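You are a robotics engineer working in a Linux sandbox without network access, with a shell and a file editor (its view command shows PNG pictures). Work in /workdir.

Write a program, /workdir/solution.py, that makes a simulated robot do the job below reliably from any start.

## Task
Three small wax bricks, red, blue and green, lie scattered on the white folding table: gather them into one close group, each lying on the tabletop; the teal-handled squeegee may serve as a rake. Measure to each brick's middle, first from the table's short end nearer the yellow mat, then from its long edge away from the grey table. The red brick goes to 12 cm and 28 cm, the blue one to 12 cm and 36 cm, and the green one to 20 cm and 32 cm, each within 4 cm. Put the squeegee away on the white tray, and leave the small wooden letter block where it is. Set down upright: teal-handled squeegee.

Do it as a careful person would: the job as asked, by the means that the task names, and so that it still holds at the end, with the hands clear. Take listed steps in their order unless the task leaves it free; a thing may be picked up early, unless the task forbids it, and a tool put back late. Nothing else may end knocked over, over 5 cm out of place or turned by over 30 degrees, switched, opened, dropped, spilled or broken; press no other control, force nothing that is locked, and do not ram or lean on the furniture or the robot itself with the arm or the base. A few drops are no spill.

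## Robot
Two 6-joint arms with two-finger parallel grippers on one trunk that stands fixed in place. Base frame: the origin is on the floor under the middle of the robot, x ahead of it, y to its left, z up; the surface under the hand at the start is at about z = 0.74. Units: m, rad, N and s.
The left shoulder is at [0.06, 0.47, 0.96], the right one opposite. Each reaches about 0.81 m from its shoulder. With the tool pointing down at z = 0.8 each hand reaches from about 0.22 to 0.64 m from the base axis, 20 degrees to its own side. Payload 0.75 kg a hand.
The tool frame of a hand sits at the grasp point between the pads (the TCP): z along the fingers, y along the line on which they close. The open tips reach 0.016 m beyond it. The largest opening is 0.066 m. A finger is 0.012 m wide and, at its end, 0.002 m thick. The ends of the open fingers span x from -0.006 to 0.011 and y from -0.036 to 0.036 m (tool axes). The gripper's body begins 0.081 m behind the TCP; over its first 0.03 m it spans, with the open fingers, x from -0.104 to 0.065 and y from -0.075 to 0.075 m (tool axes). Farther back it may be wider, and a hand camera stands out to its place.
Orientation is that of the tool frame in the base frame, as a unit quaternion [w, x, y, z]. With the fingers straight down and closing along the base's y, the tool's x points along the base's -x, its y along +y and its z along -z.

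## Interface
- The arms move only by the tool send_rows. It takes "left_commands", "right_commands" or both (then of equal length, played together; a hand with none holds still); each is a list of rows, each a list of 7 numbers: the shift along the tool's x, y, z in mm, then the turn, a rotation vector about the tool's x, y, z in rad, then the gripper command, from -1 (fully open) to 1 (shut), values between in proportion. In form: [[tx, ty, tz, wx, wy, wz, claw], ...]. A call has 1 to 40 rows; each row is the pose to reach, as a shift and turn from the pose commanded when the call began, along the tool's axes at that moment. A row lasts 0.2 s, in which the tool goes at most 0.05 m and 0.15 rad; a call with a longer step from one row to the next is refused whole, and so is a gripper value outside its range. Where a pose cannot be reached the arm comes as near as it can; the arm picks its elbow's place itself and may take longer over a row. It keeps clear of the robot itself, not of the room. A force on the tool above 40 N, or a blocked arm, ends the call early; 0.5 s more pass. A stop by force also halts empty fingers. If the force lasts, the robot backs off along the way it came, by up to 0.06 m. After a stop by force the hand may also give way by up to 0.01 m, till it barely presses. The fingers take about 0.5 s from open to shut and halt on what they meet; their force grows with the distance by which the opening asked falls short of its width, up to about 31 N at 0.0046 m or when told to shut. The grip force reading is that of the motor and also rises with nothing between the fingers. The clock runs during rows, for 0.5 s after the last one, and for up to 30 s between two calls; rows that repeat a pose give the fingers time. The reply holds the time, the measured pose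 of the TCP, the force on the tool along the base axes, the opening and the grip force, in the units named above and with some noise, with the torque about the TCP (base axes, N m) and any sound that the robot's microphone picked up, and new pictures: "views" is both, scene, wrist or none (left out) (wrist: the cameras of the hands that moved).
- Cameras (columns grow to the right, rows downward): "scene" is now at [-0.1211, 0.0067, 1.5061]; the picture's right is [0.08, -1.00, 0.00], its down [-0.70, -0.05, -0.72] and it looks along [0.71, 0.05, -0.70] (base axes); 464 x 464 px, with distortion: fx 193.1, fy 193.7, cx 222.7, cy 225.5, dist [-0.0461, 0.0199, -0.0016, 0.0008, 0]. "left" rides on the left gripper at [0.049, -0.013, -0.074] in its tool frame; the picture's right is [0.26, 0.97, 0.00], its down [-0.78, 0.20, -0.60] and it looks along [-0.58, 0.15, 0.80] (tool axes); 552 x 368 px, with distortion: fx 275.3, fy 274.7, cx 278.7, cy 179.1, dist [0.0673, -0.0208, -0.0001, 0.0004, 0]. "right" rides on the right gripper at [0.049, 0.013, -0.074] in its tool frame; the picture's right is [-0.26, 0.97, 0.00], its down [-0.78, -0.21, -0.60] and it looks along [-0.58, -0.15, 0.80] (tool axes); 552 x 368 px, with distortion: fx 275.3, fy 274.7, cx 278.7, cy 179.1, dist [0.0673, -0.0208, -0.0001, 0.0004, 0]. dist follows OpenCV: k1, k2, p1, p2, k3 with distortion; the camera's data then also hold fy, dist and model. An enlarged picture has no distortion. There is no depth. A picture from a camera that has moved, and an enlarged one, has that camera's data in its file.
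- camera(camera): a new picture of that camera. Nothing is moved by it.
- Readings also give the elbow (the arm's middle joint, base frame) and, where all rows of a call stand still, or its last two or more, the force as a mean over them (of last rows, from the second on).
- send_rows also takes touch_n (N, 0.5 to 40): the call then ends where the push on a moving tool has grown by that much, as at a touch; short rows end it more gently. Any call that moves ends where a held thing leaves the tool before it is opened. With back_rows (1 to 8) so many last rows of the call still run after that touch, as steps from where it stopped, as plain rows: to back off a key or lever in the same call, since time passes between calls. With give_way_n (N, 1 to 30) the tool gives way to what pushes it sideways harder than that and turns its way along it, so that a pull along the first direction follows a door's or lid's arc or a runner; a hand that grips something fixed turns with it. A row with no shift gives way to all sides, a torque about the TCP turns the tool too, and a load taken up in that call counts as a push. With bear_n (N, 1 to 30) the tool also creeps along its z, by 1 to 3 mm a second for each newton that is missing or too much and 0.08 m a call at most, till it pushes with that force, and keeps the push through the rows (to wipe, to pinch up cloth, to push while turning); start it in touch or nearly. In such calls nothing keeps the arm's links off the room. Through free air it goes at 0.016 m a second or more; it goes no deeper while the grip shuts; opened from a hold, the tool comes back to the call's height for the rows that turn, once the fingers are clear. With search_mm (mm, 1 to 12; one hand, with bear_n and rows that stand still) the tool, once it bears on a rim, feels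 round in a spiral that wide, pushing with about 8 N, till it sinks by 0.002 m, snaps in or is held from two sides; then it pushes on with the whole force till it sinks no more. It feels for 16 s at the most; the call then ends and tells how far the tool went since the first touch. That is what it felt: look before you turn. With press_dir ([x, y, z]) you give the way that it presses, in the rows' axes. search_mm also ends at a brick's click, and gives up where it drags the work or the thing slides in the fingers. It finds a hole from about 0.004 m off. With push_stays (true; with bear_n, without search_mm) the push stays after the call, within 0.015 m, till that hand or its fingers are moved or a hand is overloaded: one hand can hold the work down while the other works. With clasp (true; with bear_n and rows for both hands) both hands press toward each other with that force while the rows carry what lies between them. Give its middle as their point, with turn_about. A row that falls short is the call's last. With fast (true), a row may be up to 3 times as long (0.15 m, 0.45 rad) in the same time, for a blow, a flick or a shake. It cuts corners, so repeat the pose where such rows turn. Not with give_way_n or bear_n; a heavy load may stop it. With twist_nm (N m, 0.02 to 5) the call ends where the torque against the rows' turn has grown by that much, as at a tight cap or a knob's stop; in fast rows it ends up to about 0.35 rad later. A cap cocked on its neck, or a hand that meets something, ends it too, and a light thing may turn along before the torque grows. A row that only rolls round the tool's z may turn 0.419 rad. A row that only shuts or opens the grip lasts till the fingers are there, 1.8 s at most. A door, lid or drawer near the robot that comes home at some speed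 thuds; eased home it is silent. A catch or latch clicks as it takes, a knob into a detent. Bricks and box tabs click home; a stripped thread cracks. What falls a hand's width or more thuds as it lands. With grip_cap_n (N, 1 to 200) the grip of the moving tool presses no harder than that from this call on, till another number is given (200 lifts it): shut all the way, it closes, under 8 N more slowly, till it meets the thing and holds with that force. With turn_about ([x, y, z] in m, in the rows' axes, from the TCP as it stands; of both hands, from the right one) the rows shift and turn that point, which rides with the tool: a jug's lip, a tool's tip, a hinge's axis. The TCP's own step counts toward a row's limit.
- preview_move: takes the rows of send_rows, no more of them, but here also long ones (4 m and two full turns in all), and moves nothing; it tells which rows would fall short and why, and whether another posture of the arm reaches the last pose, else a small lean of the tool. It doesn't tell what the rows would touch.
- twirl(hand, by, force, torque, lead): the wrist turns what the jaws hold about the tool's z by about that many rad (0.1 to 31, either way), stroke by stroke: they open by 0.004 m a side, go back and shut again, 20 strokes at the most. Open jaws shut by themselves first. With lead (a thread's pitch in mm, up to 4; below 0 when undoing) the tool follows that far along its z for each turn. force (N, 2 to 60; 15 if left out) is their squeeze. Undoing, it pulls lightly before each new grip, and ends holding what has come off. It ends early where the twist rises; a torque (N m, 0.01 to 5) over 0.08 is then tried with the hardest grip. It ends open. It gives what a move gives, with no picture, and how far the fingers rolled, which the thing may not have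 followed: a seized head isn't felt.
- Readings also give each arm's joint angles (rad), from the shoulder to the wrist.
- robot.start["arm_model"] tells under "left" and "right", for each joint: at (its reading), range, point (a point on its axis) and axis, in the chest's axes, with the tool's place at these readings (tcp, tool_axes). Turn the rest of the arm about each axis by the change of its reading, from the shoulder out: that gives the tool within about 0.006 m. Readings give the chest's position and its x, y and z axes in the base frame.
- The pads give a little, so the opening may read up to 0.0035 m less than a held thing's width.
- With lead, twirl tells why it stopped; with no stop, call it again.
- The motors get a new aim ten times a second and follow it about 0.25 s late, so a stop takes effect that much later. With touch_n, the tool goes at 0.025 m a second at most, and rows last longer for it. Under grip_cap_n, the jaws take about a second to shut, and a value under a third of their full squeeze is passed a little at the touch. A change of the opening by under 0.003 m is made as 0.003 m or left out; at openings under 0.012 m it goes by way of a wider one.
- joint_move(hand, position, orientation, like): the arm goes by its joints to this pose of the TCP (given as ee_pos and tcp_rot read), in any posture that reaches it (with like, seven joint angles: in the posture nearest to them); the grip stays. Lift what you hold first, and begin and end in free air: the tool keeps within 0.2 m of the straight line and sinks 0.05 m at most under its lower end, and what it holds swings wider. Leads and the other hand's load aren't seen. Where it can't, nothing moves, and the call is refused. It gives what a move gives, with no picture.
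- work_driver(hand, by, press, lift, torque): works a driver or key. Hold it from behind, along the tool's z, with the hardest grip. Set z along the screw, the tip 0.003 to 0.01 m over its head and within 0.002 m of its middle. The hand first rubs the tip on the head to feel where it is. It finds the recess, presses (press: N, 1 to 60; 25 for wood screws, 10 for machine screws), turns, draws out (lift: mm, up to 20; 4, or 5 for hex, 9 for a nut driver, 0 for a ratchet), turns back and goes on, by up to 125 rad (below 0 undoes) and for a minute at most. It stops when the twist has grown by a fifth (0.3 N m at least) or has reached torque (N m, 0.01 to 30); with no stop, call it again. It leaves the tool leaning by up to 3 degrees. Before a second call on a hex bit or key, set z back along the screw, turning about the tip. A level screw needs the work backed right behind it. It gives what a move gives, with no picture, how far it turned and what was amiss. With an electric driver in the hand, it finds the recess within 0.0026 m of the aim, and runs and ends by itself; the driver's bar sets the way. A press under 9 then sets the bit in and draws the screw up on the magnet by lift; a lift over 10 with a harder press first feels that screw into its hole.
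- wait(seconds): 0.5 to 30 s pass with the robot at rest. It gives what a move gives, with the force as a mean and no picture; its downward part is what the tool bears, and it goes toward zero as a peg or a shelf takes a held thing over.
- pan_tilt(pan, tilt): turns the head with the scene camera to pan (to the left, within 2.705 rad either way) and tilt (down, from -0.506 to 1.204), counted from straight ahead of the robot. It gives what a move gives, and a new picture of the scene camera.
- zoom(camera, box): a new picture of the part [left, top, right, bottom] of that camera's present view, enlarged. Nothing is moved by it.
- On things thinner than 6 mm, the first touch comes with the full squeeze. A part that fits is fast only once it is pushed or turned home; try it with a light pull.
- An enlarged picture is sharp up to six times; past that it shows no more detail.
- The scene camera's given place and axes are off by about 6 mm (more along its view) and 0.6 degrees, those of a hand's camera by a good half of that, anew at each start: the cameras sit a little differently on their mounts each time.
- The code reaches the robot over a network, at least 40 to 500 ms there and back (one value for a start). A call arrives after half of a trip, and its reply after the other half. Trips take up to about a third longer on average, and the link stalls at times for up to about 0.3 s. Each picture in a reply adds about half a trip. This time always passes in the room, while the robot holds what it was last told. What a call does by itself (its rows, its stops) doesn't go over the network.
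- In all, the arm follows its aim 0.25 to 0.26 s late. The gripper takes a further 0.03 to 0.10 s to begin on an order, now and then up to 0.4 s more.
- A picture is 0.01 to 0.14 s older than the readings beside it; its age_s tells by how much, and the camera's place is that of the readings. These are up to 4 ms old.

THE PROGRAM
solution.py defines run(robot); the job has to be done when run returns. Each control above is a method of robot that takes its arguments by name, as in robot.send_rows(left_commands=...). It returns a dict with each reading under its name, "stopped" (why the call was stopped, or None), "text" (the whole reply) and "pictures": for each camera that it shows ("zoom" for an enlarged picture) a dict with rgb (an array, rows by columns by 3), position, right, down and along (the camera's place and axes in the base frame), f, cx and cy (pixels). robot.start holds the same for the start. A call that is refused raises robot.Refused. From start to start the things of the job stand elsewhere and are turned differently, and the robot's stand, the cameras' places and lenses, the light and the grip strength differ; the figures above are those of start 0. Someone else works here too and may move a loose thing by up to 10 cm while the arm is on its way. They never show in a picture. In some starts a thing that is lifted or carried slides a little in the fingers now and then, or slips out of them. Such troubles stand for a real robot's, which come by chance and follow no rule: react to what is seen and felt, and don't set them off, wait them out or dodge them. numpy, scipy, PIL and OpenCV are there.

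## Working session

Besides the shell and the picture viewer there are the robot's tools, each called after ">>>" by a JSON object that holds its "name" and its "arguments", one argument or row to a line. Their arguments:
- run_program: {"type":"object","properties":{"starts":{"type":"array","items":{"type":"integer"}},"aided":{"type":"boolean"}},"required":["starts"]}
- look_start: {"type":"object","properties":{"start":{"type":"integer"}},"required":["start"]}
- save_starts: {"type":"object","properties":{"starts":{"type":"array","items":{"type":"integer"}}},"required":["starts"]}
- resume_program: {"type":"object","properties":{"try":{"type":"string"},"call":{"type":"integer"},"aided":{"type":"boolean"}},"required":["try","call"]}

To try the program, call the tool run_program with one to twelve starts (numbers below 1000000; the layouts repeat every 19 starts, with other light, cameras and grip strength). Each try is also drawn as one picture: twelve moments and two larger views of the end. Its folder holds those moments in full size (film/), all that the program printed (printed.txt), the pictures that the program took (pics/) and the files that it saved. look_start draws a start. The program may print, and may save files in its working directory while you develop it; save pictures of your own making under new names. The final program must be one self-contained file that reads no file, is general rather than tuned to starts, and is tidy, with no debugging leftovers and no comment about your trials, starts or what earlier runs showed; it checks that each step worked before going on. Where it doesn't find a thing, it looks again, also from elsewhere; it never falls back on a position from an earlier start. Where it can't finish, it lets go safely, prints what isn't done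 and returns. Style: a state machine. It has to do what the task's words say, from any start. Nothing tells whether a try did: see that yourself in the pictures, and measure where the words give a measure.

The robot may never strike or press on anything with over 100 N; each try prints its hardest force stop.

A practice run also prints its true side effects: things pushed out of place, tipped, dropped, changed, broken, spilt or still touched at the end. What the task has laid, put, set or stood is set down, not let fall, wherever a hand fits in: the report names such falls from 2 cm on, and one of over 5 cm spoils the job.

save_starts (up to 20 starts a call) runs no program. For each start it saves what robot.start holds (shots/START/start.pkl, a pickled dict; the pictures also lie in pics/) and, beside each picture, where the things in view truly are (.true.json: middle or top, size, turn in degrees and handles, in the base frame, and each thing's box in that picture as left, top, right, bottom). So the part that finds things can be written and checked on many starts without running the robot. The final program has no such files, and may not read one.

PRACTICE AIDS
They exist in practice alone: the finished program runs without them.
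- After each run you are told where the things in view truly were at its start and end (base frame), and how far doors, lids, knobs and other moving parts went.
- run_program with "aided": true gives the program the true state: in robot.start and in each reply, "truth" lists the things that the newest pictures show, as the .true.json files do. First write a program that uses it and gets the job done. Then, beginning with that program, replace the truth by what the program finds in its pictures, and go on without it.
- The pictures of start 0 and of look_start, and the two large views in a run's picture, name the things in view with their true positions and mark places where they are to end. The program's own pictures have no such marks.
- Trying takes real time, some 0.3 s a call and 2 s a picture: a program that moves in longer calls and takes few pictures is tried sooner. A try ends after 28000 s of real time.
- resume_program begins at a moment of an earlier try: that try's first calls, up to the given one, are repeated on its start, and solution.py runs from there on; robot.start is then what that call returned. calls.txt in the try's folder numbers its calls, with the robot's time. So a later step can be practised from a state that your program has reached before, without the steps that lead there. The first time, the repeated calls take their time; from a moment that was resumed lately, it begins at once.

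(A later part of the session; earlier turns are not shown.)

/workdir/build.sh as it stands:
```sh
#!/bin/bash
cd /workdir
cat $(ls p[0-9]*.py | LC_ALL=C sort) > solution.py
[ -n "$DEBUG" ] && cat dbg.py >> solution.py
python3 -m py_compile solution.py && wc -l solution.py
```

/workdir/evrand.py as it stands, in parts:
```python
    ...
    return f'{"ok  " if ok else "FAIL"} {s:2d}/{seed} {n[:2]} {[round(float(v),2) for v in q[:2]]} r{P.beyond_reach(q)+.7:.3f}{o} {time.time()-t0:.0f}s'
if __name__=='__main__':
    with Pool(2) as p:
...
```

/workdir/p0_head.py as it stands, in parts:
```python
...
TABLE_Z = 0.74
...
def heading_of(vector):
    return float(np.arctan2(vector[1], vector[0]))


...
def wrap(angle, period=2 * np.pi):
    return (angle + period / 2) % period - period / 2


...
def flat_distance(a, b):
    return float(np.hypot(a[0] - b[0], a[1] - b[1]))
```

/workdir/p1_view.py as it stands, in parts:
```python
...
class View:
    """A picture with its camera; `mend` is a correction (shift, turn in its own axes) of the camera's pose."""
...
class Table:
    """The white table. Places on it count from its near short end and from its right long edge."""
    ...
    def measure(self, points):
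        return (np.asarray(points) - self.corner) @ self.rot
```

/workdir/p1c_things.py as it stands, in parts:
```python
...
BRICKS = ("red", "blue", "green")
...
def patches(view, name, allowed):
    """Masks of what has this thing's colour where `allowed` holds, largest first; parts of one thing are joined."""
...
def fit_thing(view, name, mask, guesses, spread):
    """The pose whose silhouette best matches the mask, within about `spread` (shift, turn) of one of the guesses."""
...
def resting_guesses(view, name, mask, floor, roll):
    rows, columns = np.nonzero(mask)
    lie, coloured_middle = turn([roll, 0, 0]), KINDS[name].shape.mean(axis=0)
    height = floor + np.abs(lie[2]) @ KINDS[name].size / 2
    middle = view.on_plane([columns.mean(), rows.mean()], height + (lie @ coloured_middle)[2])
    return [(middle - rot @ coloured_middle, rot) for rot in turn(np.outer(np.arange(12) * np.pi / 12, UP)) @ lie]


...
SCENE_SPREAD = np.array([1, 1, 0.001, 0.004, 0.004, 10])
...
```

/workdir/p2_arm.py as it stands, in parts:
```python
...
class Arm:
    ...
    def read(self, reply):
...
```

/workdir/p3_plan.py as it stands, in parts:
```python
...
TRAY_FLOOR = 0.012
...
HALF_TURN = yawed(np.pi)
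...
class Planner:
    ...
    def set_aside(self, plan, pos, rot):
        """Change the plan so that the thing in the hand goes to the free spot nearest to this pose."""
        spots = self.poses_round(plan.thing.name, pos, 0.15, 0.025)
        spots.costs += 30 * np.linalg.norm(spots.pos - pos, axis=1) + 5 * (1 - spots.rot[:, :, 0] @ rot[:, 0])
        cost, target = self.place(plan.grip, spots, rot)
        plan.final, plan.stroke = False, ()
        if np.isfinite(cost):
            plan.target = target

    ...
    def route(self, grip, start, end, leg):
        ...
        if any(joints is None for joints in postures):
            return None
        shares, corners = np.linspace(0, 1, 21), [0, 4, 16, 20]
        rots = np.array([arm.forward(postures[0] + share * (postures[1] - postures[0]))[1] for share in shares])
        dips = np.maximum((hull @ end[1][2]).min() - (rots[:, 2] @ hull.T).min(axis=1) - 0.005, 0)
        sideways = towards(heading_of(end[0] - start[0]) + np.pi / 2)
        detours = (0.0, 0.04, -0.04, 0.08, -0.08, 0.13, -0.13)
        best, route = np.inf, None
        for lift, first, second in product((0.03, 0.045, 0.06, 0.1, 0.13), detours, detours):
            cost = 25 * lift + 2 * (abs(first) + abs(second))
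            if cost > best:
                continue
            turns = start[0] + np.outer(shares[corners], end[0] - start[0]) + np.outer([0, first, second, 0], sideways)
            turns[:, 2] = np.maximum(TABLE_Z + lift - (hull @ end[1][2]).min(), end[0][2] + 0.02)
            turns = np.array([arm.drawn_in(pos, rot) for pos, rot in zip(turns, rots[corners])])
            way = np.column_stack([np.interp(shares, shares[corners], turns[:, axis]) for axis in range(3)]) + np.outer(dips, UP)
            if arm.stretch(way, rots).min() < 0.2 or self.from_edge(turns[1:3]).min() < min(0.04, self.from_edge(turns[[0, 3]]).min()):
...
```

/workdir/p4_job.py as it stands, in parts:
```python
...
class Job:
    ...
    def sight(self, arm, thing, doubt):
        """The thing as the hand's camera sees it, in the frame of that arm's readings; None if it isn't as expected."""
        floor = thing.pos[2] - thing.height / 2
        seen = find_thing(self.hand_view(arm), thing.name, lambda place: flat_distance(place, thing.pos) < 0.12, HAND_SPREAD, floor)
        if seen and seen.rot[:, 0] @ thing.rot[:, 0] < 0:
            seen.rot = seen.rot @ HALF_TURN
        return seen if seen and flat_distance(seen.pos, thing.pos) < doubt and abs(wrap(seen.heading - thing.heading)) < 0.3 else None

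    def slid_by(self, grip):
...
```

View /workdir/runs/026_start101/film.png

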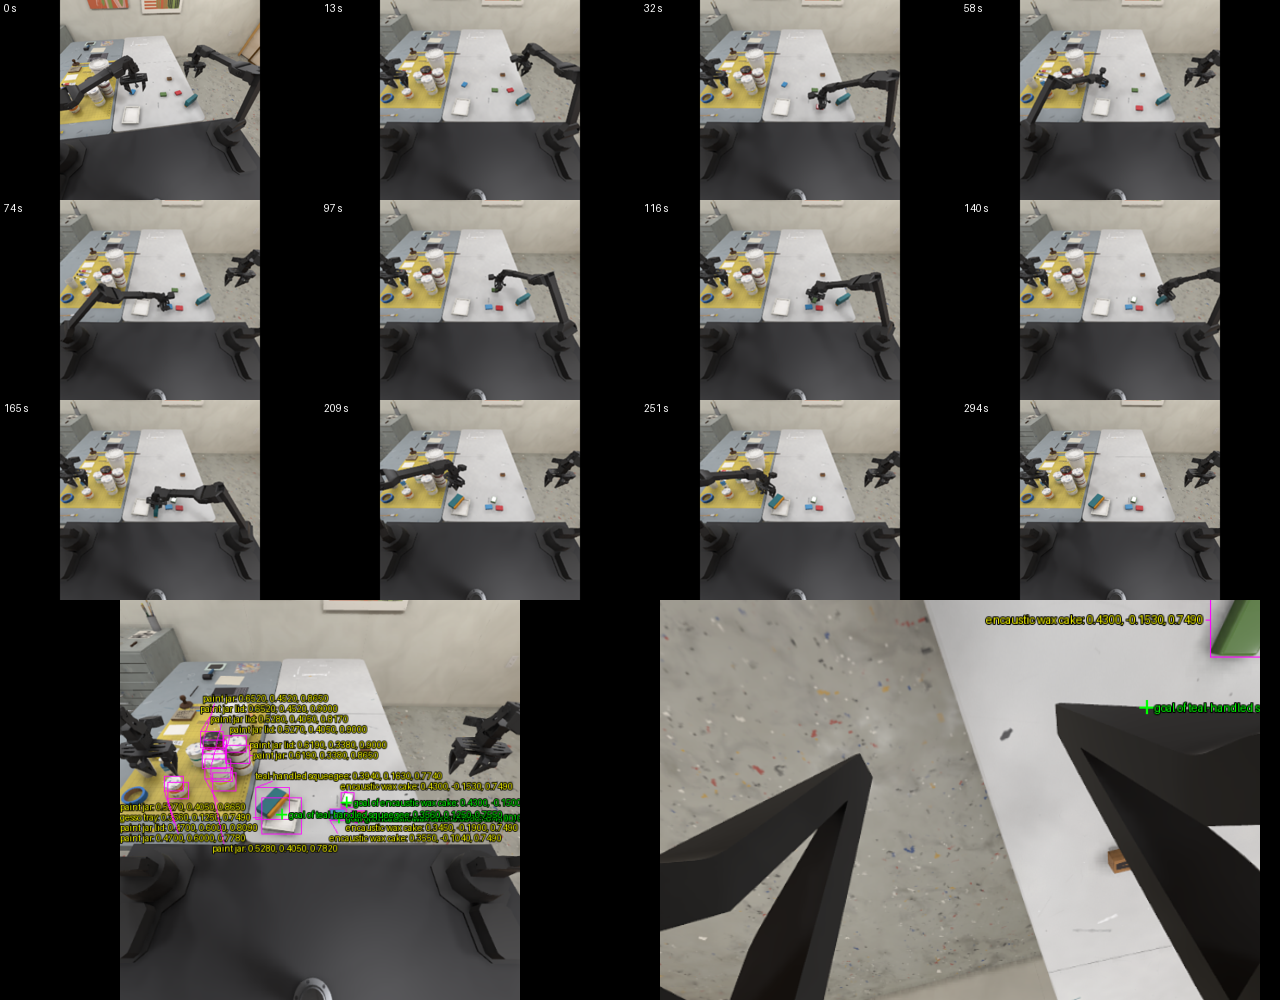

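```bash
cd /workdir && cat pk.py; ls runs/026_start101 | tr '\n' ' '; python3 pk.py runs/026_start101 2 1.2 177 182 186 193
```

```text
import sys,pickle,cv2,numpy as np,glob
# pk.py dir cols scale n n n ... : montage of saved pictures
d,cols,sc=sys.argv[1],int(sys.argv[2]),float(sys.argv[3]); L=[]
for n in sys.argv[4:]:
    dd=d
    if ':' in n: dd,n=n.split(':'); dd=glob.glob(f'runs/*_start{dd}')[-1] if dd.isdigit() else dd
    r=pickle.load(open(f'{dd}/pic{int(n):03d}.pkl','rb'))
    for k,p in r['pictures'].items():
        c=np.zeros((464,552,3),np.uint8); i=p['rgb'][...,::-1]; c[:i.shape[0],:i.shape[1]]=i
        c=cv2.resize(c,None,fx=sc,fy=sc,interpolation=cv2.INTER_AREA); cv2.putText(c,f"{dd.split('start')[-1]}:{n} {r['state'][0] if r.get('state') else ''}",(3,14),0,0.5,(255,0,255),1); L.append(c)
while len(L)%cols: L.append(np.zeros_like(L[0]))
cv2.imwrite('my/a.png',np.vstack([np.hstack(L[i:i+cols]) for i in range(0,len(L),cols)]))
calls.txt end.pkl film film.png log.txt pic003.pkl pic004.pkl pic005.pkl pic006.pkl pic010.pkl pic011.pkl pic013.pkl pic020.pkl pic025.pkl pic038.pkl pic041.pkl pic042.pkl pic044.pkl pic051.pkl pic056.pkl pic069.pkl pic072.pkl pic073.pkl pic075.pkl pic082.pkl pic087.pkl pic100.pkl pic103.pkl pic104.pkl pic106.pkl pic113.pkl pic115.pkl pic117.pkl pic119.pkl pic121.pkl pic123.pkl pic125.pkl pic127.pkl pic129.pkl pic131.pkl pic133.pkl pic135.pkl pic136.pkl pic147.pkl pic152.pkl pic156.pkl pic157.pkl pic160.pkl pic167.pkl pic169.pkl pic171.pkl pic173.pkl pic175.pkl pic177.pkl pic182.pkl pic185.pkl pic186.pkl pic189.pkl pic192.pkl pic193.pkl pic195.pkl pic198.pkl pic201.pkl pic203.pkl pic206.pkl pic209.pkl pic211.pkl pic214.pkl pic217.pkl pic220.pkl pic223.pkl pic225.pkl pic228.pkl pic231.pkl pic234.pkl pic237.pkl pic239.pkl pic242.pkl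 pics printed.txt solution.py start.pkl # notes (dev only)
```

View /workdir/my/a.png

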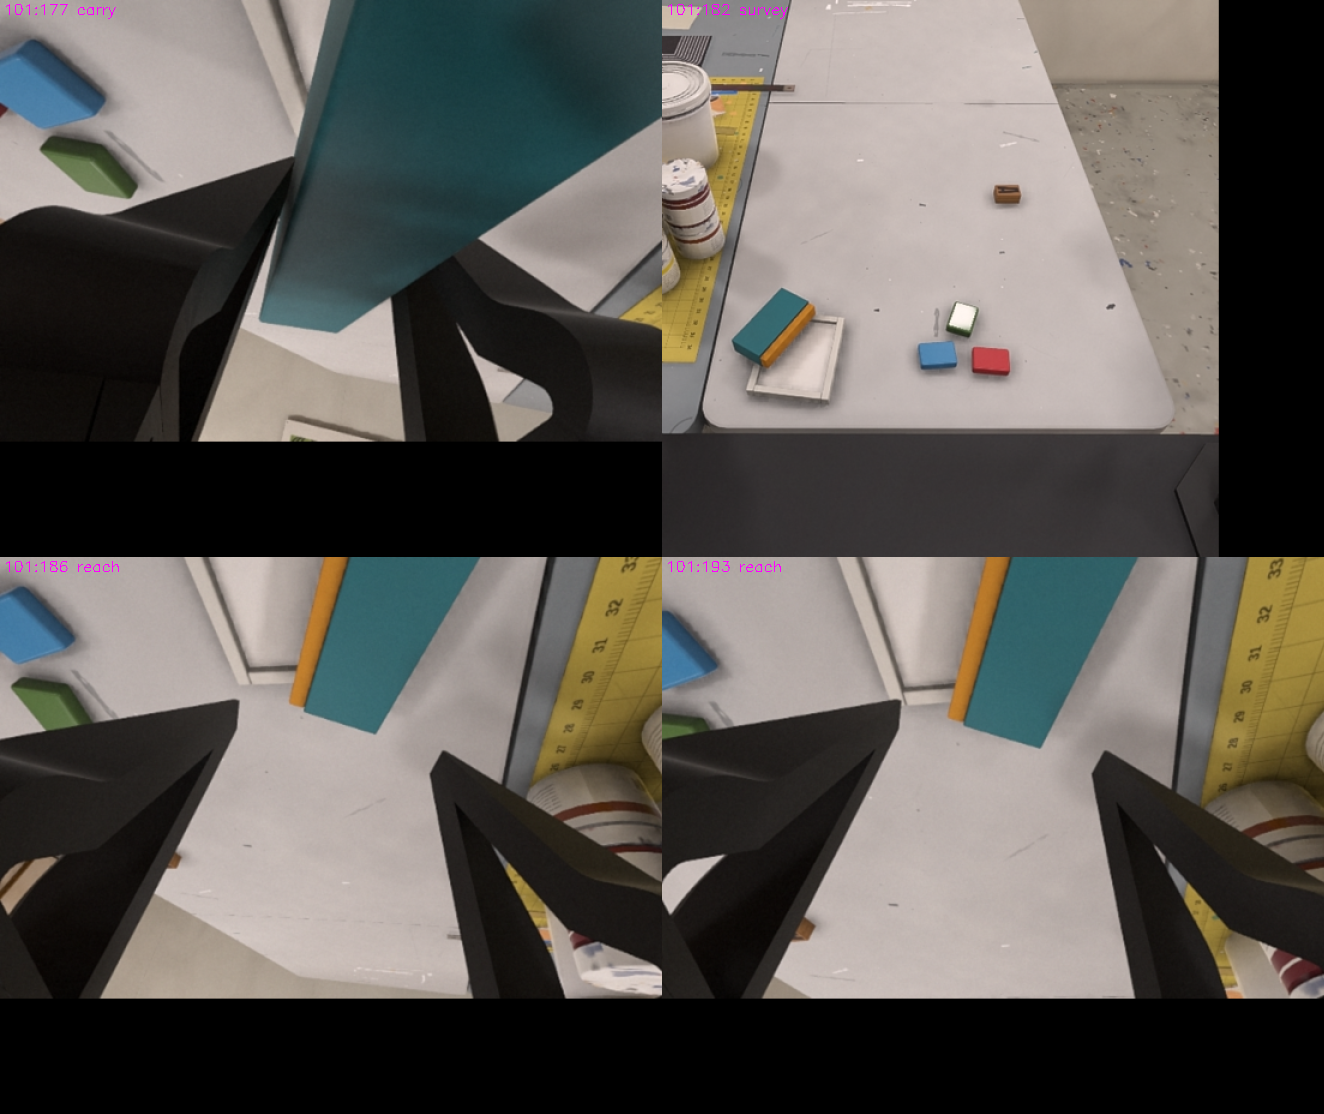

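```bash
cd /workdir && cat > t17.py <<'EOF'
import pickle,cv2,numpy as np,glob
def crop(f,box,sc):
    r=pickle.load(open(f,'rb')); p=list(r['pictures'].values())[0]
    i=p['rgb'][box[1]:box[3],box[0]:box[2],::-1]
    return cv2.resize(i,(600,600),interpolation=cv2.INTER_CUBIC)
a=crop('runs/026_start101/pic182.pkl',(45,225,165,345),5)
r=pickle.load(open('runs/026_start101/pic147.pkl','rb')); b=cv2.resize(list(r['pictures'].values())[0]['rgb'][...,::-1],(600,600))
cv2.imwrite('my/a.png',np.hstack([a,b]))
EOF
python3 t17.py; cat shots/0/pics/*scene*.true.json | python3 -c "
import json,sys
d=json.load(sys.stdin)
for t in (d if isinstance(d,list) else d.get('things',d)):
    if 'squee' in t['name'] or 'tray' in t['name']: print(t)
"
```

```text
{'name': 'teal-handled squeegee', 'centre': [0.387, -0.364, 0.775], 'size': [0.13, 0.032, 0.07], 'yaw': -168.0, 'tilt': 0, 'foot_top_z': [0.74, 0.81], 'box': [304, 253, 329, 288]}
{'name': 'gesso tray', 'centre': [0.385, 0.244, 0.749], 'size': [0.13, 0.16, 0.018], 'yaw': -24.0, 'tilt': 0, 'foot_top_z': [0.74, 0.758], 'box': [158, 250, 203, 286]}
```

View /workdir/my/a.png

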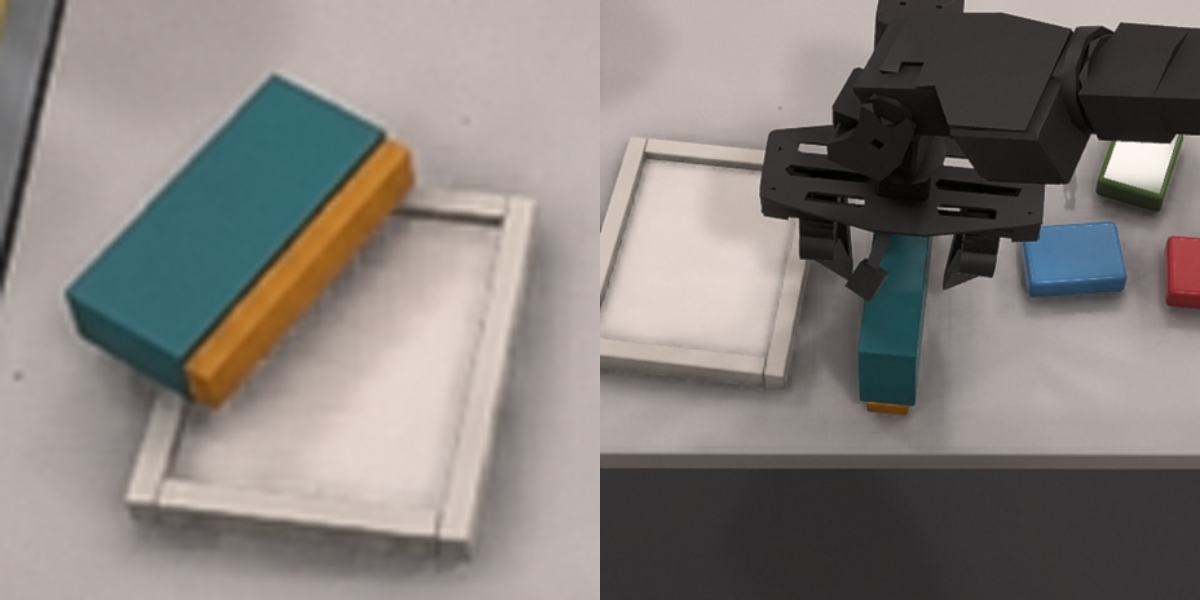

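```bash
cd /workdir && sed -n '/#9[0-9]\] choose/,$p' runs/026_start100/log.txt | grep -v "^      \(tray\|block\|red\|blue\|green\)" | cut -c1-150 | sed -n '1,140p' | grep -E "PLAN|held|SLID|STOP|\] |LAND|SEAT|#(10[0-9]|13[3-9]|14[0-3]) " | head -90; echo; grep -l "left the tool" runs/*/log.txt
```

```text
runs/009_start39/log.txt
runs/009_start47/log.txt
runs/012_start39/log.txt
runs/014_start73/log.txt
runs/024_start81/log.txt
runs/024_start84/log.txt
runs/024_start85/log.txt
runs/026_start100/log.txt
runs/026_start101/log.txt
```

```bash
cd /workdir && grep -E "PLAN|held|SLID|STOP|\] |LAND|SEAT|move" runs/026_start100/log.txt | awk '/PLAN carry.*squeegee/{f=1} f' | cut -c1-150 | awk '{ if (match($0,/#[0-9]+/)) n=substr($0,RSTART+1,RLENGTH-1)+0; if ((n>=97 && n<=112) || (n>=130 && n<=150)) print }'; for f in runs/009_start39 runs/009_start47 runs/012_start39 runs/014_start73 runs/024_start81 runs/024_start84 runs/024_start85; do echo == $f; grep -B4 -A1 "left the tool" $f/log.txt | cut -c1-130; done
```

```text
      #97 move right [ 0.386 -0.275  0.782] ok True err [-0.1  0.4  0.8] str 0.342 F [-8.5, -5.3, 6.7] op 0.0659
      #98 move right [ 0.387 -0.275  0.779] ok True err [0.3 0.2 0.7] str 0.342 F [-8.8, -4.9, 6.7] op 0.0659
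[126s #98] grip
    #100 held 1 grip [2.805 1.475 9.36 ]
[127s #100] carry
      #101 move right [ 0.388 -0.275  0.827] ok True err [-4.  -0.8 -3.8] str 0.348 F [0.0, 0.8, -12.9] op 0.0314
    #102 SLID 33 grip [ 3.53   1.024 42.187]
[129s #102] carry
[129s #103] set_down
      #104 move right [ 0.384 -0.276  0.827] ok True err [ 1.3 -0.2  1.8] str 0.352 F [-0.6, -1.4, -11.3] op 0.0314
      #105 move right [ 0.384 -0.276  0.824] ok True err [-1.4 -1.3  1.3] str 0.351 F [1.3, 0.6, 4.5] op 0.0314
      #106 move right [ 0.384 -0.276  0.821] ok True err [-3.5 -2.7 -0.6] str 0.351 F [-5.5, -3.9, 4.5] op 0.0314
      #107 move right [ 0.384 -0.276  0.818] ok True err [-1.5 -1.7 -0.5] str 0.350 F [-1.4, -2.2, 4.0] op 0.0314
      #108 move right [ 0.384 -0.276  0.815] ok True err [-1.1 -1.5 -0.4] str 0.350 F [-0.9, -0.8, 4.8] op 0.0314
      #109 move right [ 0.384 -0.276  0.812] ok True err [-0.6 -1.2  1.3] str 0.349 F [1.3, -0.1, 6.8] op 0.0314
      #110 move right [ 0.384 -0.276  0.809] ok True err [-0.7 -1.1  3.9] str 0.349 F [-5.9, -3.0, 11.8] op 0.0314
    LAND squeegee let_go -2.1 32.6
[136s #110] let_go
      #111 move right [ 0.384 -0.277  0.813] ok True err [-1.  -0.4  0.2] str 0.348 F [10.8, 8.3, -7.6] op 0.0314
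    #131 held -2 grip [2.962 2.066 1.175]
[160s #131] carry
      #132 move right [ 0.379 -0.288  0.818] ok True err [ 0.7  1.7 -2.7] str 0.371 F [-0.1, 0.6, -12.7] op 0.0314
    #133 held -0 grip [2.956 2.336 1.016]
      #134 move right [ 0.385 -0.247  0.818] ok True err [ 0.7 -0.2  2.6] str 0.398 F [-10.0, -7.9, 1.4] op 0.0322
    #135 held 5 grip [1.148 0.531 5.523]
      #136 move right [ 0.386 -0.233  0.818] ok True err [ 2.2 -2.1  2.5] str 0.408 F [-10.9, -10.0, 7.4] op 0.0314
    #137 SLID 47 grip [ 0.77   0.552 52.438]
[164s #137] carry
      #138 move right [ 0.389 -0.235  0.854] ok True err [-3.8  2.  -6.6] str 0.415 F [1.0, -0.4, -11.9] op 0.0314
    #139 held 0 grip [ 0.381  1.193 52.718]
      #140 move right [ 0.389 -0.241  0.854] ok True err [-0.4 -1.5 -1.3] str 0.412 F [13.4, 10.0, -6.5] op 0.0314
    #141 SLID 24 grip [ 1.928 -4.738 76.737]
[166s #141] carry
   #142 STOPPED stopped in row 1 (right hand): the held thing left the tool; the commanded pose is now the measured one
      #142 move right [ 0.388 -0.242  0.878] ok False err [  0.   -1.5 -21.5] str 0.417 F [-0.9, -0.9, 1.6] op 0.0
[168s #142] survey
      #143 move right [ 0.388 -0.243  0.96 ] ok True err [-0.4 -0.8 -3.8] str 0.446 F [2.3, 3.1, -7.9] op 0.0
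      #144 move right [ 0.34 -0.47  1.02] ok True err [-0.7  2.   1.8] str 0.382 F [12.5, -0.3, -0.2] op 0.0659
      tray [0.444 0.1   0.749] hd 6 tilt 0.0 mis 0.00
      block [ 0.676 -0.325  0.752] hd 93 tilt 0.0 mis 0.06
      red [ 0.404 -0.185  0.749] hd 134 tilt 0.0 mis 0.03
      blue [ 0.394 -0.109  0.749] hd 19 tilt 0.0 mis 0.07
      green [ 0.476 -0.163  0.749] hd 107 tilt 0.0 mis 0.06
      squeegee [ 0.381 -0.255  0.775] hd -5 tilt 0.1 mis 0.03
[173s #145] choose
   PLAN carry right lean 12 cost 5.6 final False squeegee [ 0.381 -0.255  0.775] hd -5 tilt 0.1 mis 0.00 -> squeegee [ 0.4   -0.025  0.775] hd 0 tilt 
[173s #145] reach
      #146 move right [ 0.357 -0.253  0.96 ] ok True err [ 0.6 -2.6  1.5] str 0.419 F [-9.5, -7.7, -1.2] op 0.0659
      #147 move right [ 0.357 -0.253  0.901] ok True err [-1.8 -0.5 -2.3] str 0.364 F [0.8, -1.0, 6.2] op 0.0659
    #149 sight squeegee [ 0.396 -0.244  0.771] hd -5 tilt 0.6 mis 0.03 off [15.149 11.394 -4.053] up [ 0.579 -0.006]
      #150 move right [ 0.382 -0.242  0.853] ok True err [ 2.9 -0.5  2. ] str 0.376 F [-9.7, -6.8, 2.1] op 0.0659
== runs/009_start39
      #248 move left [0.591 0.258 0.762] ok True err [-1.   0.4 -0.1] str 0.550 F [-19.0, 10.0, 5.3] op 0.0661
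[443s #248] grip
    opening 0.0429
[445s #249] carry
   #250 STOPPED stopped in row 3 (left hand): the held thing left the tool; the commanded pose is now the measured one
      #250 move left [0.592 0.259 0.807] ok False err [-2.   0.8 -2. ] str 0.551 F [-0.8, 1.1, 0.8] op 0.0
== runs/009_start47
      #173 move right [ 0.406 -0.017  0.756] ok True err [1.3 2.  1.6] str 0.556 F [-11.5, -19.5, 3.6] op 0.0659
[240s #173] grip
    opening 0.0429
[242s #174] carry
   #175 STOPPED stopped in row 4 (right hand): the held thing left the tool; the commanded pose is now the measured one
      #175 move right [ 0.407 -0.015  0.827] ok False err [0.7 2.6 1.3] str 0.561 F [3.1, 5.9, 1.1] op 0.0
== runs/012_start39
    opening 0.0429
[33s #21] carry
      #22 move right [ 0.597 -0.242  0.791] ok True err [-2.  -0.5 -4. ] str 0.580 F [30.7, 10.4, -6.9] op 0.0334
[35s #22] survey
   #23 STOPPED stopped in row 1 (right hand): the held thing left the tool; the commanded pose is now the measured one
      #23 move right [ 0.583 -0.252  0.866] ok False err [ 10.    8.8 -78.3] str 0.573 F [0.7, 1.3, -0.8] op 0.0
== runs/014_start73
    opening 0.0429
[50s #28] carry
      #29 move right [ 0.48  -0.176  0.792] ok True err [ 1.3  0.2 -2.7] str 0.518 F [-2.3, -0.2, -9.8] op 0.0429
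      #30 move right [ 0.454 -0.17   0.792] ok True err [ 0.8 -0.7  0.2] str 0.501 F [17.9, 13.4, -6.7] op 0.0429
   #31 STOPPED stopped in row 6 (right hand): the held thing left the tool; the commanded pose is now the measured one
      #31 move right [ 0.377 -0.152  0.792] ok False err [ 1.3 -1.3  0.9] str 0.453 F [6.4, 6.6, 1.1] op 0.0
--
    #48 SLID 13 grip [ 5.845 -0.031 22.616]
    opening 0.0429
[82s #48] carry
      #49 move right [ 0.388 -0.15   0.796] ok True err [-0.6 -1.2 -6.5] str 0.465 F [1.8, 1.9, -7.9] op 0.0444
   #50 STOPPED stopped in row 1 (right hand): the held thing left the tool; the commanded pose is now the measured one
      #50 move right [ 0.382 -0.148  0.796] ok False err [ 5.4 -1.9 -2. ] str 0.461 F [1.9, 4.4, 1.3] op 0.0
== runs/024_start81
    #19 held -1 grip [ 3.285  1.059 11.412]
    opening 0.0428
[24s #19] carry
      #20 move right [ 0.581 -0.21   0.79 ] ok True err [-1.4  0.2 -2.2] str 0.539 F [18.8, 7.1, -7.9] op 0.044
   #21 STOPPED stopped in row 1 (right hand): the held thing left the tool; the commanded pose is now the measured one
      #21 move right [ 0.546 -0.206  0.79 ] ok False err [31.8 -4.2 -2. ] str 0.521 F [-0.7, 0.5, 0.7] op 0.0
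== runs/024_start84
      #269 move right [ 0.468 -0.14   0.829] ok True err [ 3.2  1.4 -4. ] str 0.529 F [-1.2, 0.2, -9.4] op 0.0317
    #270 held -1 grip [-0.942 -2.175  8.938]
      #271 move right [ 0.455 -0.099  0.83 ] ok True err [-2.2 -2.7 -1.6] str 0.531 F [18.2, 13.4, -6.6] op 0.0317
    #272 held -0 grip [-2.387 -1.927  8.502]
   #273 STOPPED stopped in row 6 (right hand): the held thing left the tool; the commanded pose is now the measured one
      #273 move right [ 0.441 -0.058  0.833] ok False err [ 1.7 -0.2  5.3] str 0.535 F [5.9, 5.4, 0.5] op 0.0
--
[400s #288] grip
    #290 held -1 grip [-2.067 -0.995 12.883]
    opening 0.0317
[401s #290] carry
   #291 STOPPED stopped in row 3 (right hand): the held thing left the tool; the commanded pose is now the measured one
      #291 move right [ 0.441 -0.078  0.833] ok False err [-0.7  0.2 -0. ] str 0.509 F [-1.1, 0.4, -0.4] op 0.0
== runs/024_start85
    #52 SLID 38 grip [-6.241 -0.267 47.776]
[66s #52] carry
[66s #53] set_down
      #54 move right [ 0.438 -0.218  0.833] ok True err [-0.6 -1.8  2.1] str 0.391 F [11.0, 8.7, -4.8] op 0.032
   #55 STOPPED stopped in row 1 (right hand): the held thing left the tool; the commanded pose is now the measured one
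      #55 move right [ 0.438 -0.218  0.83 ] ok False err [-1.2 -1.3  4.5] str 0.391 F [1.3, -0.4, -0.6] op 0.0
```

```bash
cd /workdir && cat dev.py | head -40; cat > t18.py <<'EOF'
from dev import *
import pickle
from multiprocessing import Pool
def both(view,name,table,floor):
    on=lambda p:(lambda m:-0.02<m[0]<0.88 and -0.05<m[1]<Table.WIDTH)(table.measure(p))
    masks=patches(view,name,on); o=[]
    for roll in (0,np.pi/2):
        fits=[fit_thing(view,name,m,resting_guesses(view,name,m,floor,roll),SCENE_SPREAD) for m in masks]
        f=min((f for f in fits if f),key=lambda f:f.misfit+.5*f.unseen,default=None); o.append(f)
    return o
def one(f):
    r=pickle.load(open(f,'rb')); st=r.get('state')
    if not st or st[0]!='survey' or 'zoom' not in r['pictures']: return
    v=View(r['pictures']['zoom'],st[3]); t=Table(*st[4][0][:2],heading_of(st[4][1][:,0]))
    u,l=both(v,'squeegee',t,TABLE_Z)
    if u and 'tray' in st[2] and flat_distance(u.pos,st[2]['tray'][0])<0.08: u,l=both(v,'squeegee',t,TABLE_Z+TRAY_FLOOR)
    return f,u and (u.misfit,u.unseen),l and (l.misfit,l.unseen)
if __name__=='__main__':
    with Pool(2) as p: R=[r for r in p.map(one,sorted(glob.glob('runs/026_*/pic*.pkl')+glob.glob('runs/025_*/pic*.pkl'))) if r]
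    a=np.array([[*r[1],*r[2]] for r in R if r[1] and r[2] and not ('start101' in r[0] and r[0][-7:]>'180')])
    print(len(a),'upright misfit pct',np.percentile(a[:,0],[50,90,99,100]).round(3),'ratio lying/upright',np.percentile(a[:,2]/a[:,0],[0,1,10,50]).round(2))
    for r in R:
        if 'start101' in r[0] and r[0][-7:]>'180': print(r[0][-10:],np.round(r[1],3),np.round(r[2],3))
EOF
OMP_NUM_THREADS=1 python3 t18.py
```

```text
import json,pickle,glob,os,sys
src=''.join(open(f).read() for f in sorted(glob.glob('/workdir/p[0-9]*.py')))
exec(compile(src,'all.py','exec'))
np.set_printoptions(precision=1,suppress=True,linewidth=200)
def truth(s):
    s%=19; things=[]
    for c in ['scene','left','right']:
        for t in json.load(open(f'/workdir/shots/{s}/pics/000_{c}.true.json'))['things']:
            t=dict(t); t.pop('box',None)
            if t not in things: things.append(t)
    T={}
    wax=[t for t in things if 'wax' in t['name']]
    for n,t in zip(('green','red','blue'),wax): T[n]=t
    for t in things:
        for k,n in(('squee','squeegee'),('tray','tray'),('letter','block'),('folding','table')):
            if k in t['name']: T[n]=t
    return T
def true_table(s):
    t=truth(s)['table']['top']; return Table(t[0]-0.91,t[1]-0.37,0)
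DS=[19,20,21,23,26,27,28,32,33,36]
def data(s): return pickle.load(open(f'/workdir/runs/006_start{s}/data.pkl','rb'))
170 upright misfit pct [0.1 0.1 0.1 0.1] ratio lying/upright [1.  1.4 1.6 3.6]
pic182.pkl [0.1 0.1] [0.1 0.1]
pic189.pkl [0.1 0.1] [0.1 0.1]
pic198.pkl [0.1 0.1] [0.1 0.1]
pic206.pkl [0.1 0.1] [0.1 0.1]
pic214.pkl [0.1 0.1] [0.  0.1]
pic220.pkl [0.1 0.1] [0.1 0.1]
pic228.pkl [0.1 0.1] [0.1 0.1]
pic234.pkl [0.1 0.1] [0.1 0.1]
pic242.pkl [0.1 0.1] [0.1 0.1]
```

```bash
cd /workdir && sed -i 's/^import pickle$/import pickle; np.set_printoptions(precision=3)/' t18.py && OMP_NUM_THREADS=1 python3 t18.py
```

```text
170 upright misfit pct [0.062 0.105 0.119 0.127] ratio lying/upright [1.02 1.35 1.57 3.63]
pic182.pkl [0.11  0.093] [0.062 0.132]
pic189.pkl [0.11  0.093] [0.062 0.132]
pic198.pkl [0.111 0.094] [0.062 0.132]
pic206.pkl [0.11  0.093] [0.062 0.132]
pic214.pkl [0.115 0.097] [0.042 0.121]
pic220.pkl [0.111 0.094] [0.062 0.132]
pic228.pkl [0.111 0.094] [0.063 0.132]
pic234.pkl [0.11  0.093] [0.062 0.132]
pic242.pkl [0.111 0.094] [0.063 0.132]
```

```bash
cd /workdir && cat > t19.py <<'EOF'
exec(open('t18.py').read().split("def one")[0])
def one(f):
    r=pickle.load(open(f,'rb')); st=r.get('state'); o=[]
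    if not st or not st[4]: return o
    t=Table(*st[4][0][:2],heading_of(st[4][1][:,0]))
    if st[0] in('survey','carry','reach','touch') and 'zoom' in r['pictures']:
        v=View(r['pictures']['zoom'],st[3])
        for n in BRICKS+('squeegee',):
            if st[0]!='survey' and (n==st[1][1] and st[0]=='carry'): continue
            u,l=both(v,n,t,TABLE_Z+(TRAY_FLOOR if n=='squeegee' and n in st[2] and st[2][n][0][2]>0.78 else 0))
            if u and l and u.misfit>0.08: o.append((f,st[0],n,u.misfit,l.misfit))
    return o
if __name__=='__main__':
    with Pool(2) as p: R=sum(p.map(one,sorted(glob.glob('runs/026_*/pic*.pkl')+glob.glob('runs/025_*/pic*.pkl'))),[])
    R=[r for r in R if not ('start101' in r[0] and r[0][-7:]>'180' and r[2]=='squeegee')]
    print(len(R))
    for r in sorted(R,key=lambda r:r[4]/r[3])[:14]: print(r[0][5:],r[1],r[2],f'{r[3]:.3f} {r[4]:.3f} {r[4]/r[3]:.2f}')
EOF
OMP_NUM_THREADS=1 timeout 570 python3 t19.py
```

```text
185
026_start104/pic140.pkl carry red 0.087 0.061 0.71
026_start108/pic170.pkl carry green 0.119 0.091 0.76
026_start104/pic113.pkl reach red 0.095 0.083 0.88
025_start94/pic169.pkl reach squeegee 0.099 0.093 0.95
025_start87/pic086.pkl carry green 0.379 0.364 0.96
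025_start94/pic166.pkl survey squeegee 0.093 0.095 1.02
026_start108/pic213.pkl carry green 0.083 0.093 1.12
026_start100/pic193.pkl reach green 0.279 0.327 1.17
026_start99/pic025.pkl carry squeegee 0.113 0.132 1.17
025_start94/pic225.pkl survey green 0.091 0.119 1.30
026_start99/pic010.pkl reach squeegee 0.093 0.124 1.33
026_start99/pic039.pkl survey squeegee 0.095 0.126 1.33
026_start99/pic078.pkl touch squeegee 0.098 0.131 1.34
026_start99/pic068.pkl touch squeegee 0.092 0.125 1.35
```

```bash
cd /workdir && python3 - <<'EOF'
import re
p=open('p3_plan.py').read()
p=p.replace("product((0.03, 0.045, 0.06, 0.1, 0.13), detours, detours)","product((0.034, 0.045, 0.06, 0.1, 0.13), detours, detours)")
p=p.replace("spots.costs += 30 * np.linalg.norm(spots.pos - pos, axis=1) + 5 * (1 - spots.rot[:, :, 0] @ rot[:, 0])",
            "spots.costs += 100 * np.linalg.norm((spots.pos - pos)[:, :2], axis=1) + 15 * (1 - spots.rot[:, :, 0] @ rot[:, 0])")
open('p3_plan.py','w').write(p)
j=open('p4_job.py').read()
j=j.replace("""        if seen and seen.rot[:, 0] @ thing.rot[:, 0] < 0:
            seen.rot = seen.rot @ HALF_TURN
        return seen if seen and flat_distance(seen.pos, thing.pos) < doubt and abs(wrap(seen.heading - thing.heading)) < 0.3 else None
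""","""        if not seen or seen.tipped != thing.tipped:
            return None
        if seen.rot[:, 0] @ thing.rot[:, 0] < 0:
            seen.rot = seen.rot @ HALF_TURN
        return seen if flat_distance(seen.pos, thing.pos) < doubt and abs(wrap(seen.heading - thing.heading)) < 0.3 else None
""")
open('p4_job.py','w').write(j)
EOF
OMP_NUM_THREADS=1 python3 evplan.py
```

```text
 0  |r: dr8/26[2.4] |b: L25[3.5]^3+1 |g: dl40/22[2.9] |s: R12[4.1]^5 L0[2.1]^3 6s
 1  |r: dr14/4[3.4] R15[0.4]^3+5 |b: L15[3.0]^3+4(off7) |g: L35[2.9]^3(off7) |s: R12[3.0]^3 L24[1.0]^5 5s
 2  |r: dr26/30[3.5] |b: dl32/26[4.3](off7) |g: dr34/16[3.1] |s: R12[3.0]^3 L24[0.8]^5 2s
 3  |r: R15[0.4]^3+2 |b: R15[1.6]^3(off7) |g: dr38/18[3.5](off7) |s: R12[3.1]^3 L24[0.8]^5 1s
 4  |r: R15[0.2]^3 |b: dl44/29[4.7](off7) |g: dr38/16[3.6] |s: R12[11.3]^3 L12[4.2]^3 1s
 5  |r: R15[1.9]^3 |b: dr32/18[3.4](off7) |g: dr28/20[2.6] |s: R12[3.9]^3 L34[1.2]^5 1s
 6  |r: R0[0.1]^3 |b: L35[2.6]^3(off7) |g: R15[0.6]^3 |s: R12[3.0]^3+5 L24[0.8]^5 2s
 7  |r: R0[0.0]^3 |b: dr16/17[2.9] |g: dr40/26[3.9](off7) |s: R0[2.8]^3 L24[0.9]^5 2s
 8  |r: R15[0.4]^3+6 |b: L35[2.0]^3+3 |g: dr42/30[4.7] |s: R0[2.8]^3 L24[0.8]^3+3 2s
 9  |r: R0[0.7]^10 |b: dl44/26[5.4](off7) |g: dr44/11[3.4] |s: R24[5.1]^3 L24[1.1]^5 1s
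10  |r: R15[0.2]^3 |b: dl44/29[4.7](off7) |g: dr38/17[3.8](off7) |s: R0[5.8]^3 L24[1.6]^5 1s
11  |r: R15[0.3]^3 |b: L25[2.6]^3(off7) |g: R15[0.4]^3 |s: R0[2.9]^3 L24[0.8]^3 2s
12  |r: R0[0.3]^3 |b: dr44/19[2.7] |g: dr14/13[2.4] |s: R12[2.9]^5 L12[1.0]^3 2s
13  |r: R15[0.3]^3 |b: dl24/7[5.3] L25[2.3]^3+2(off7) |g: dr42/27[3.7] |s: R0[3.3]^3 L24[1.0]^3 2s
14  |r: dr24/12[6.6] R25[1.5]^5+5 |b: dl38/19[4.0](off7) |g: dr8/11[2.6] |s: R24[5.9]^3 L24[1.2]^3 2s
15  |r: dr8/19[2.3] |b: L25[5.0]^3 |g: R25[2.0]^3 |s: R0[2.9]^3+2 R24[0.7]^3 2s
16  |r: R15[0.3]^3 |b: L25[0.8]^3 |g: dr40/16[2.8] |s: R0[4.7]^3 L24[0.7]^3 1s
17  |r: R15[2.2]^3 |b: L25[2.3]^3(off7) |g: R35[3.3]^3 |s: R12[3.1]^3 L12[1.0]^3 5s
18  |r: R0[0.1]^3 |b: dl40/36[5.6] |g: dr38/29[4.0](off7) |s: R0[2.7]^3 R24[0.7]^3+2 2s
```

```bash
cd /workdir && sed -i 's/product((0.034, 0.045, 0.06, 0.1, 0.13), detours, detours)/product((0.034, 0.039, 0.045, 0.06, 0.1, 0.13), detours, detours)/' p3_plan.py && OMP_NUM_THREADS=1 python3 evplan.py | sed 's/.*|s://' | tr '\n' ';'; DEBUG=1 ./build.sh
```

```text
 R12[4.1]^4 L0[2.1]^3 6s; R12[3.0]^3 L24[1.0]^4 5s; R12[3.0]^3 L24[0.8]^4 2s; R12[3.1]^3 L24[0.8]^4 1s; R12[11.3]^3 L12[4.2]^3 1s; R12[3.9]^3 L34[1.2]^4 1s; R12[3.0]^3+5 L24[0.8]^4 2s; R0[2.8]^3 L24[0.9]^4 2s; R0[2.8]^3 L24[0.8]^3+3 2s; R24[5.1]^3 L24[1.1]^4 1s; R0[5.8]^3 L24[1.6]^4 1s; R0[2.9]^3 L24[0.8]^3 2s; R12[2.9]^4 L12[1.0]^3 2s; R0[3.3]^3 L24[1.0]^3 2s; R24[5.9]^3 L24[1.2]^3 2s; R0[2.9]^3+2 R24[0.7]^3 2s; R0[4.7]^3 L24[0.7]^3 1s; R12[3.1]^3 L12[1.0]^3 5s; R0[2.7]^3 R24[0.7]^3+2 2s;1441 solution.py
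```

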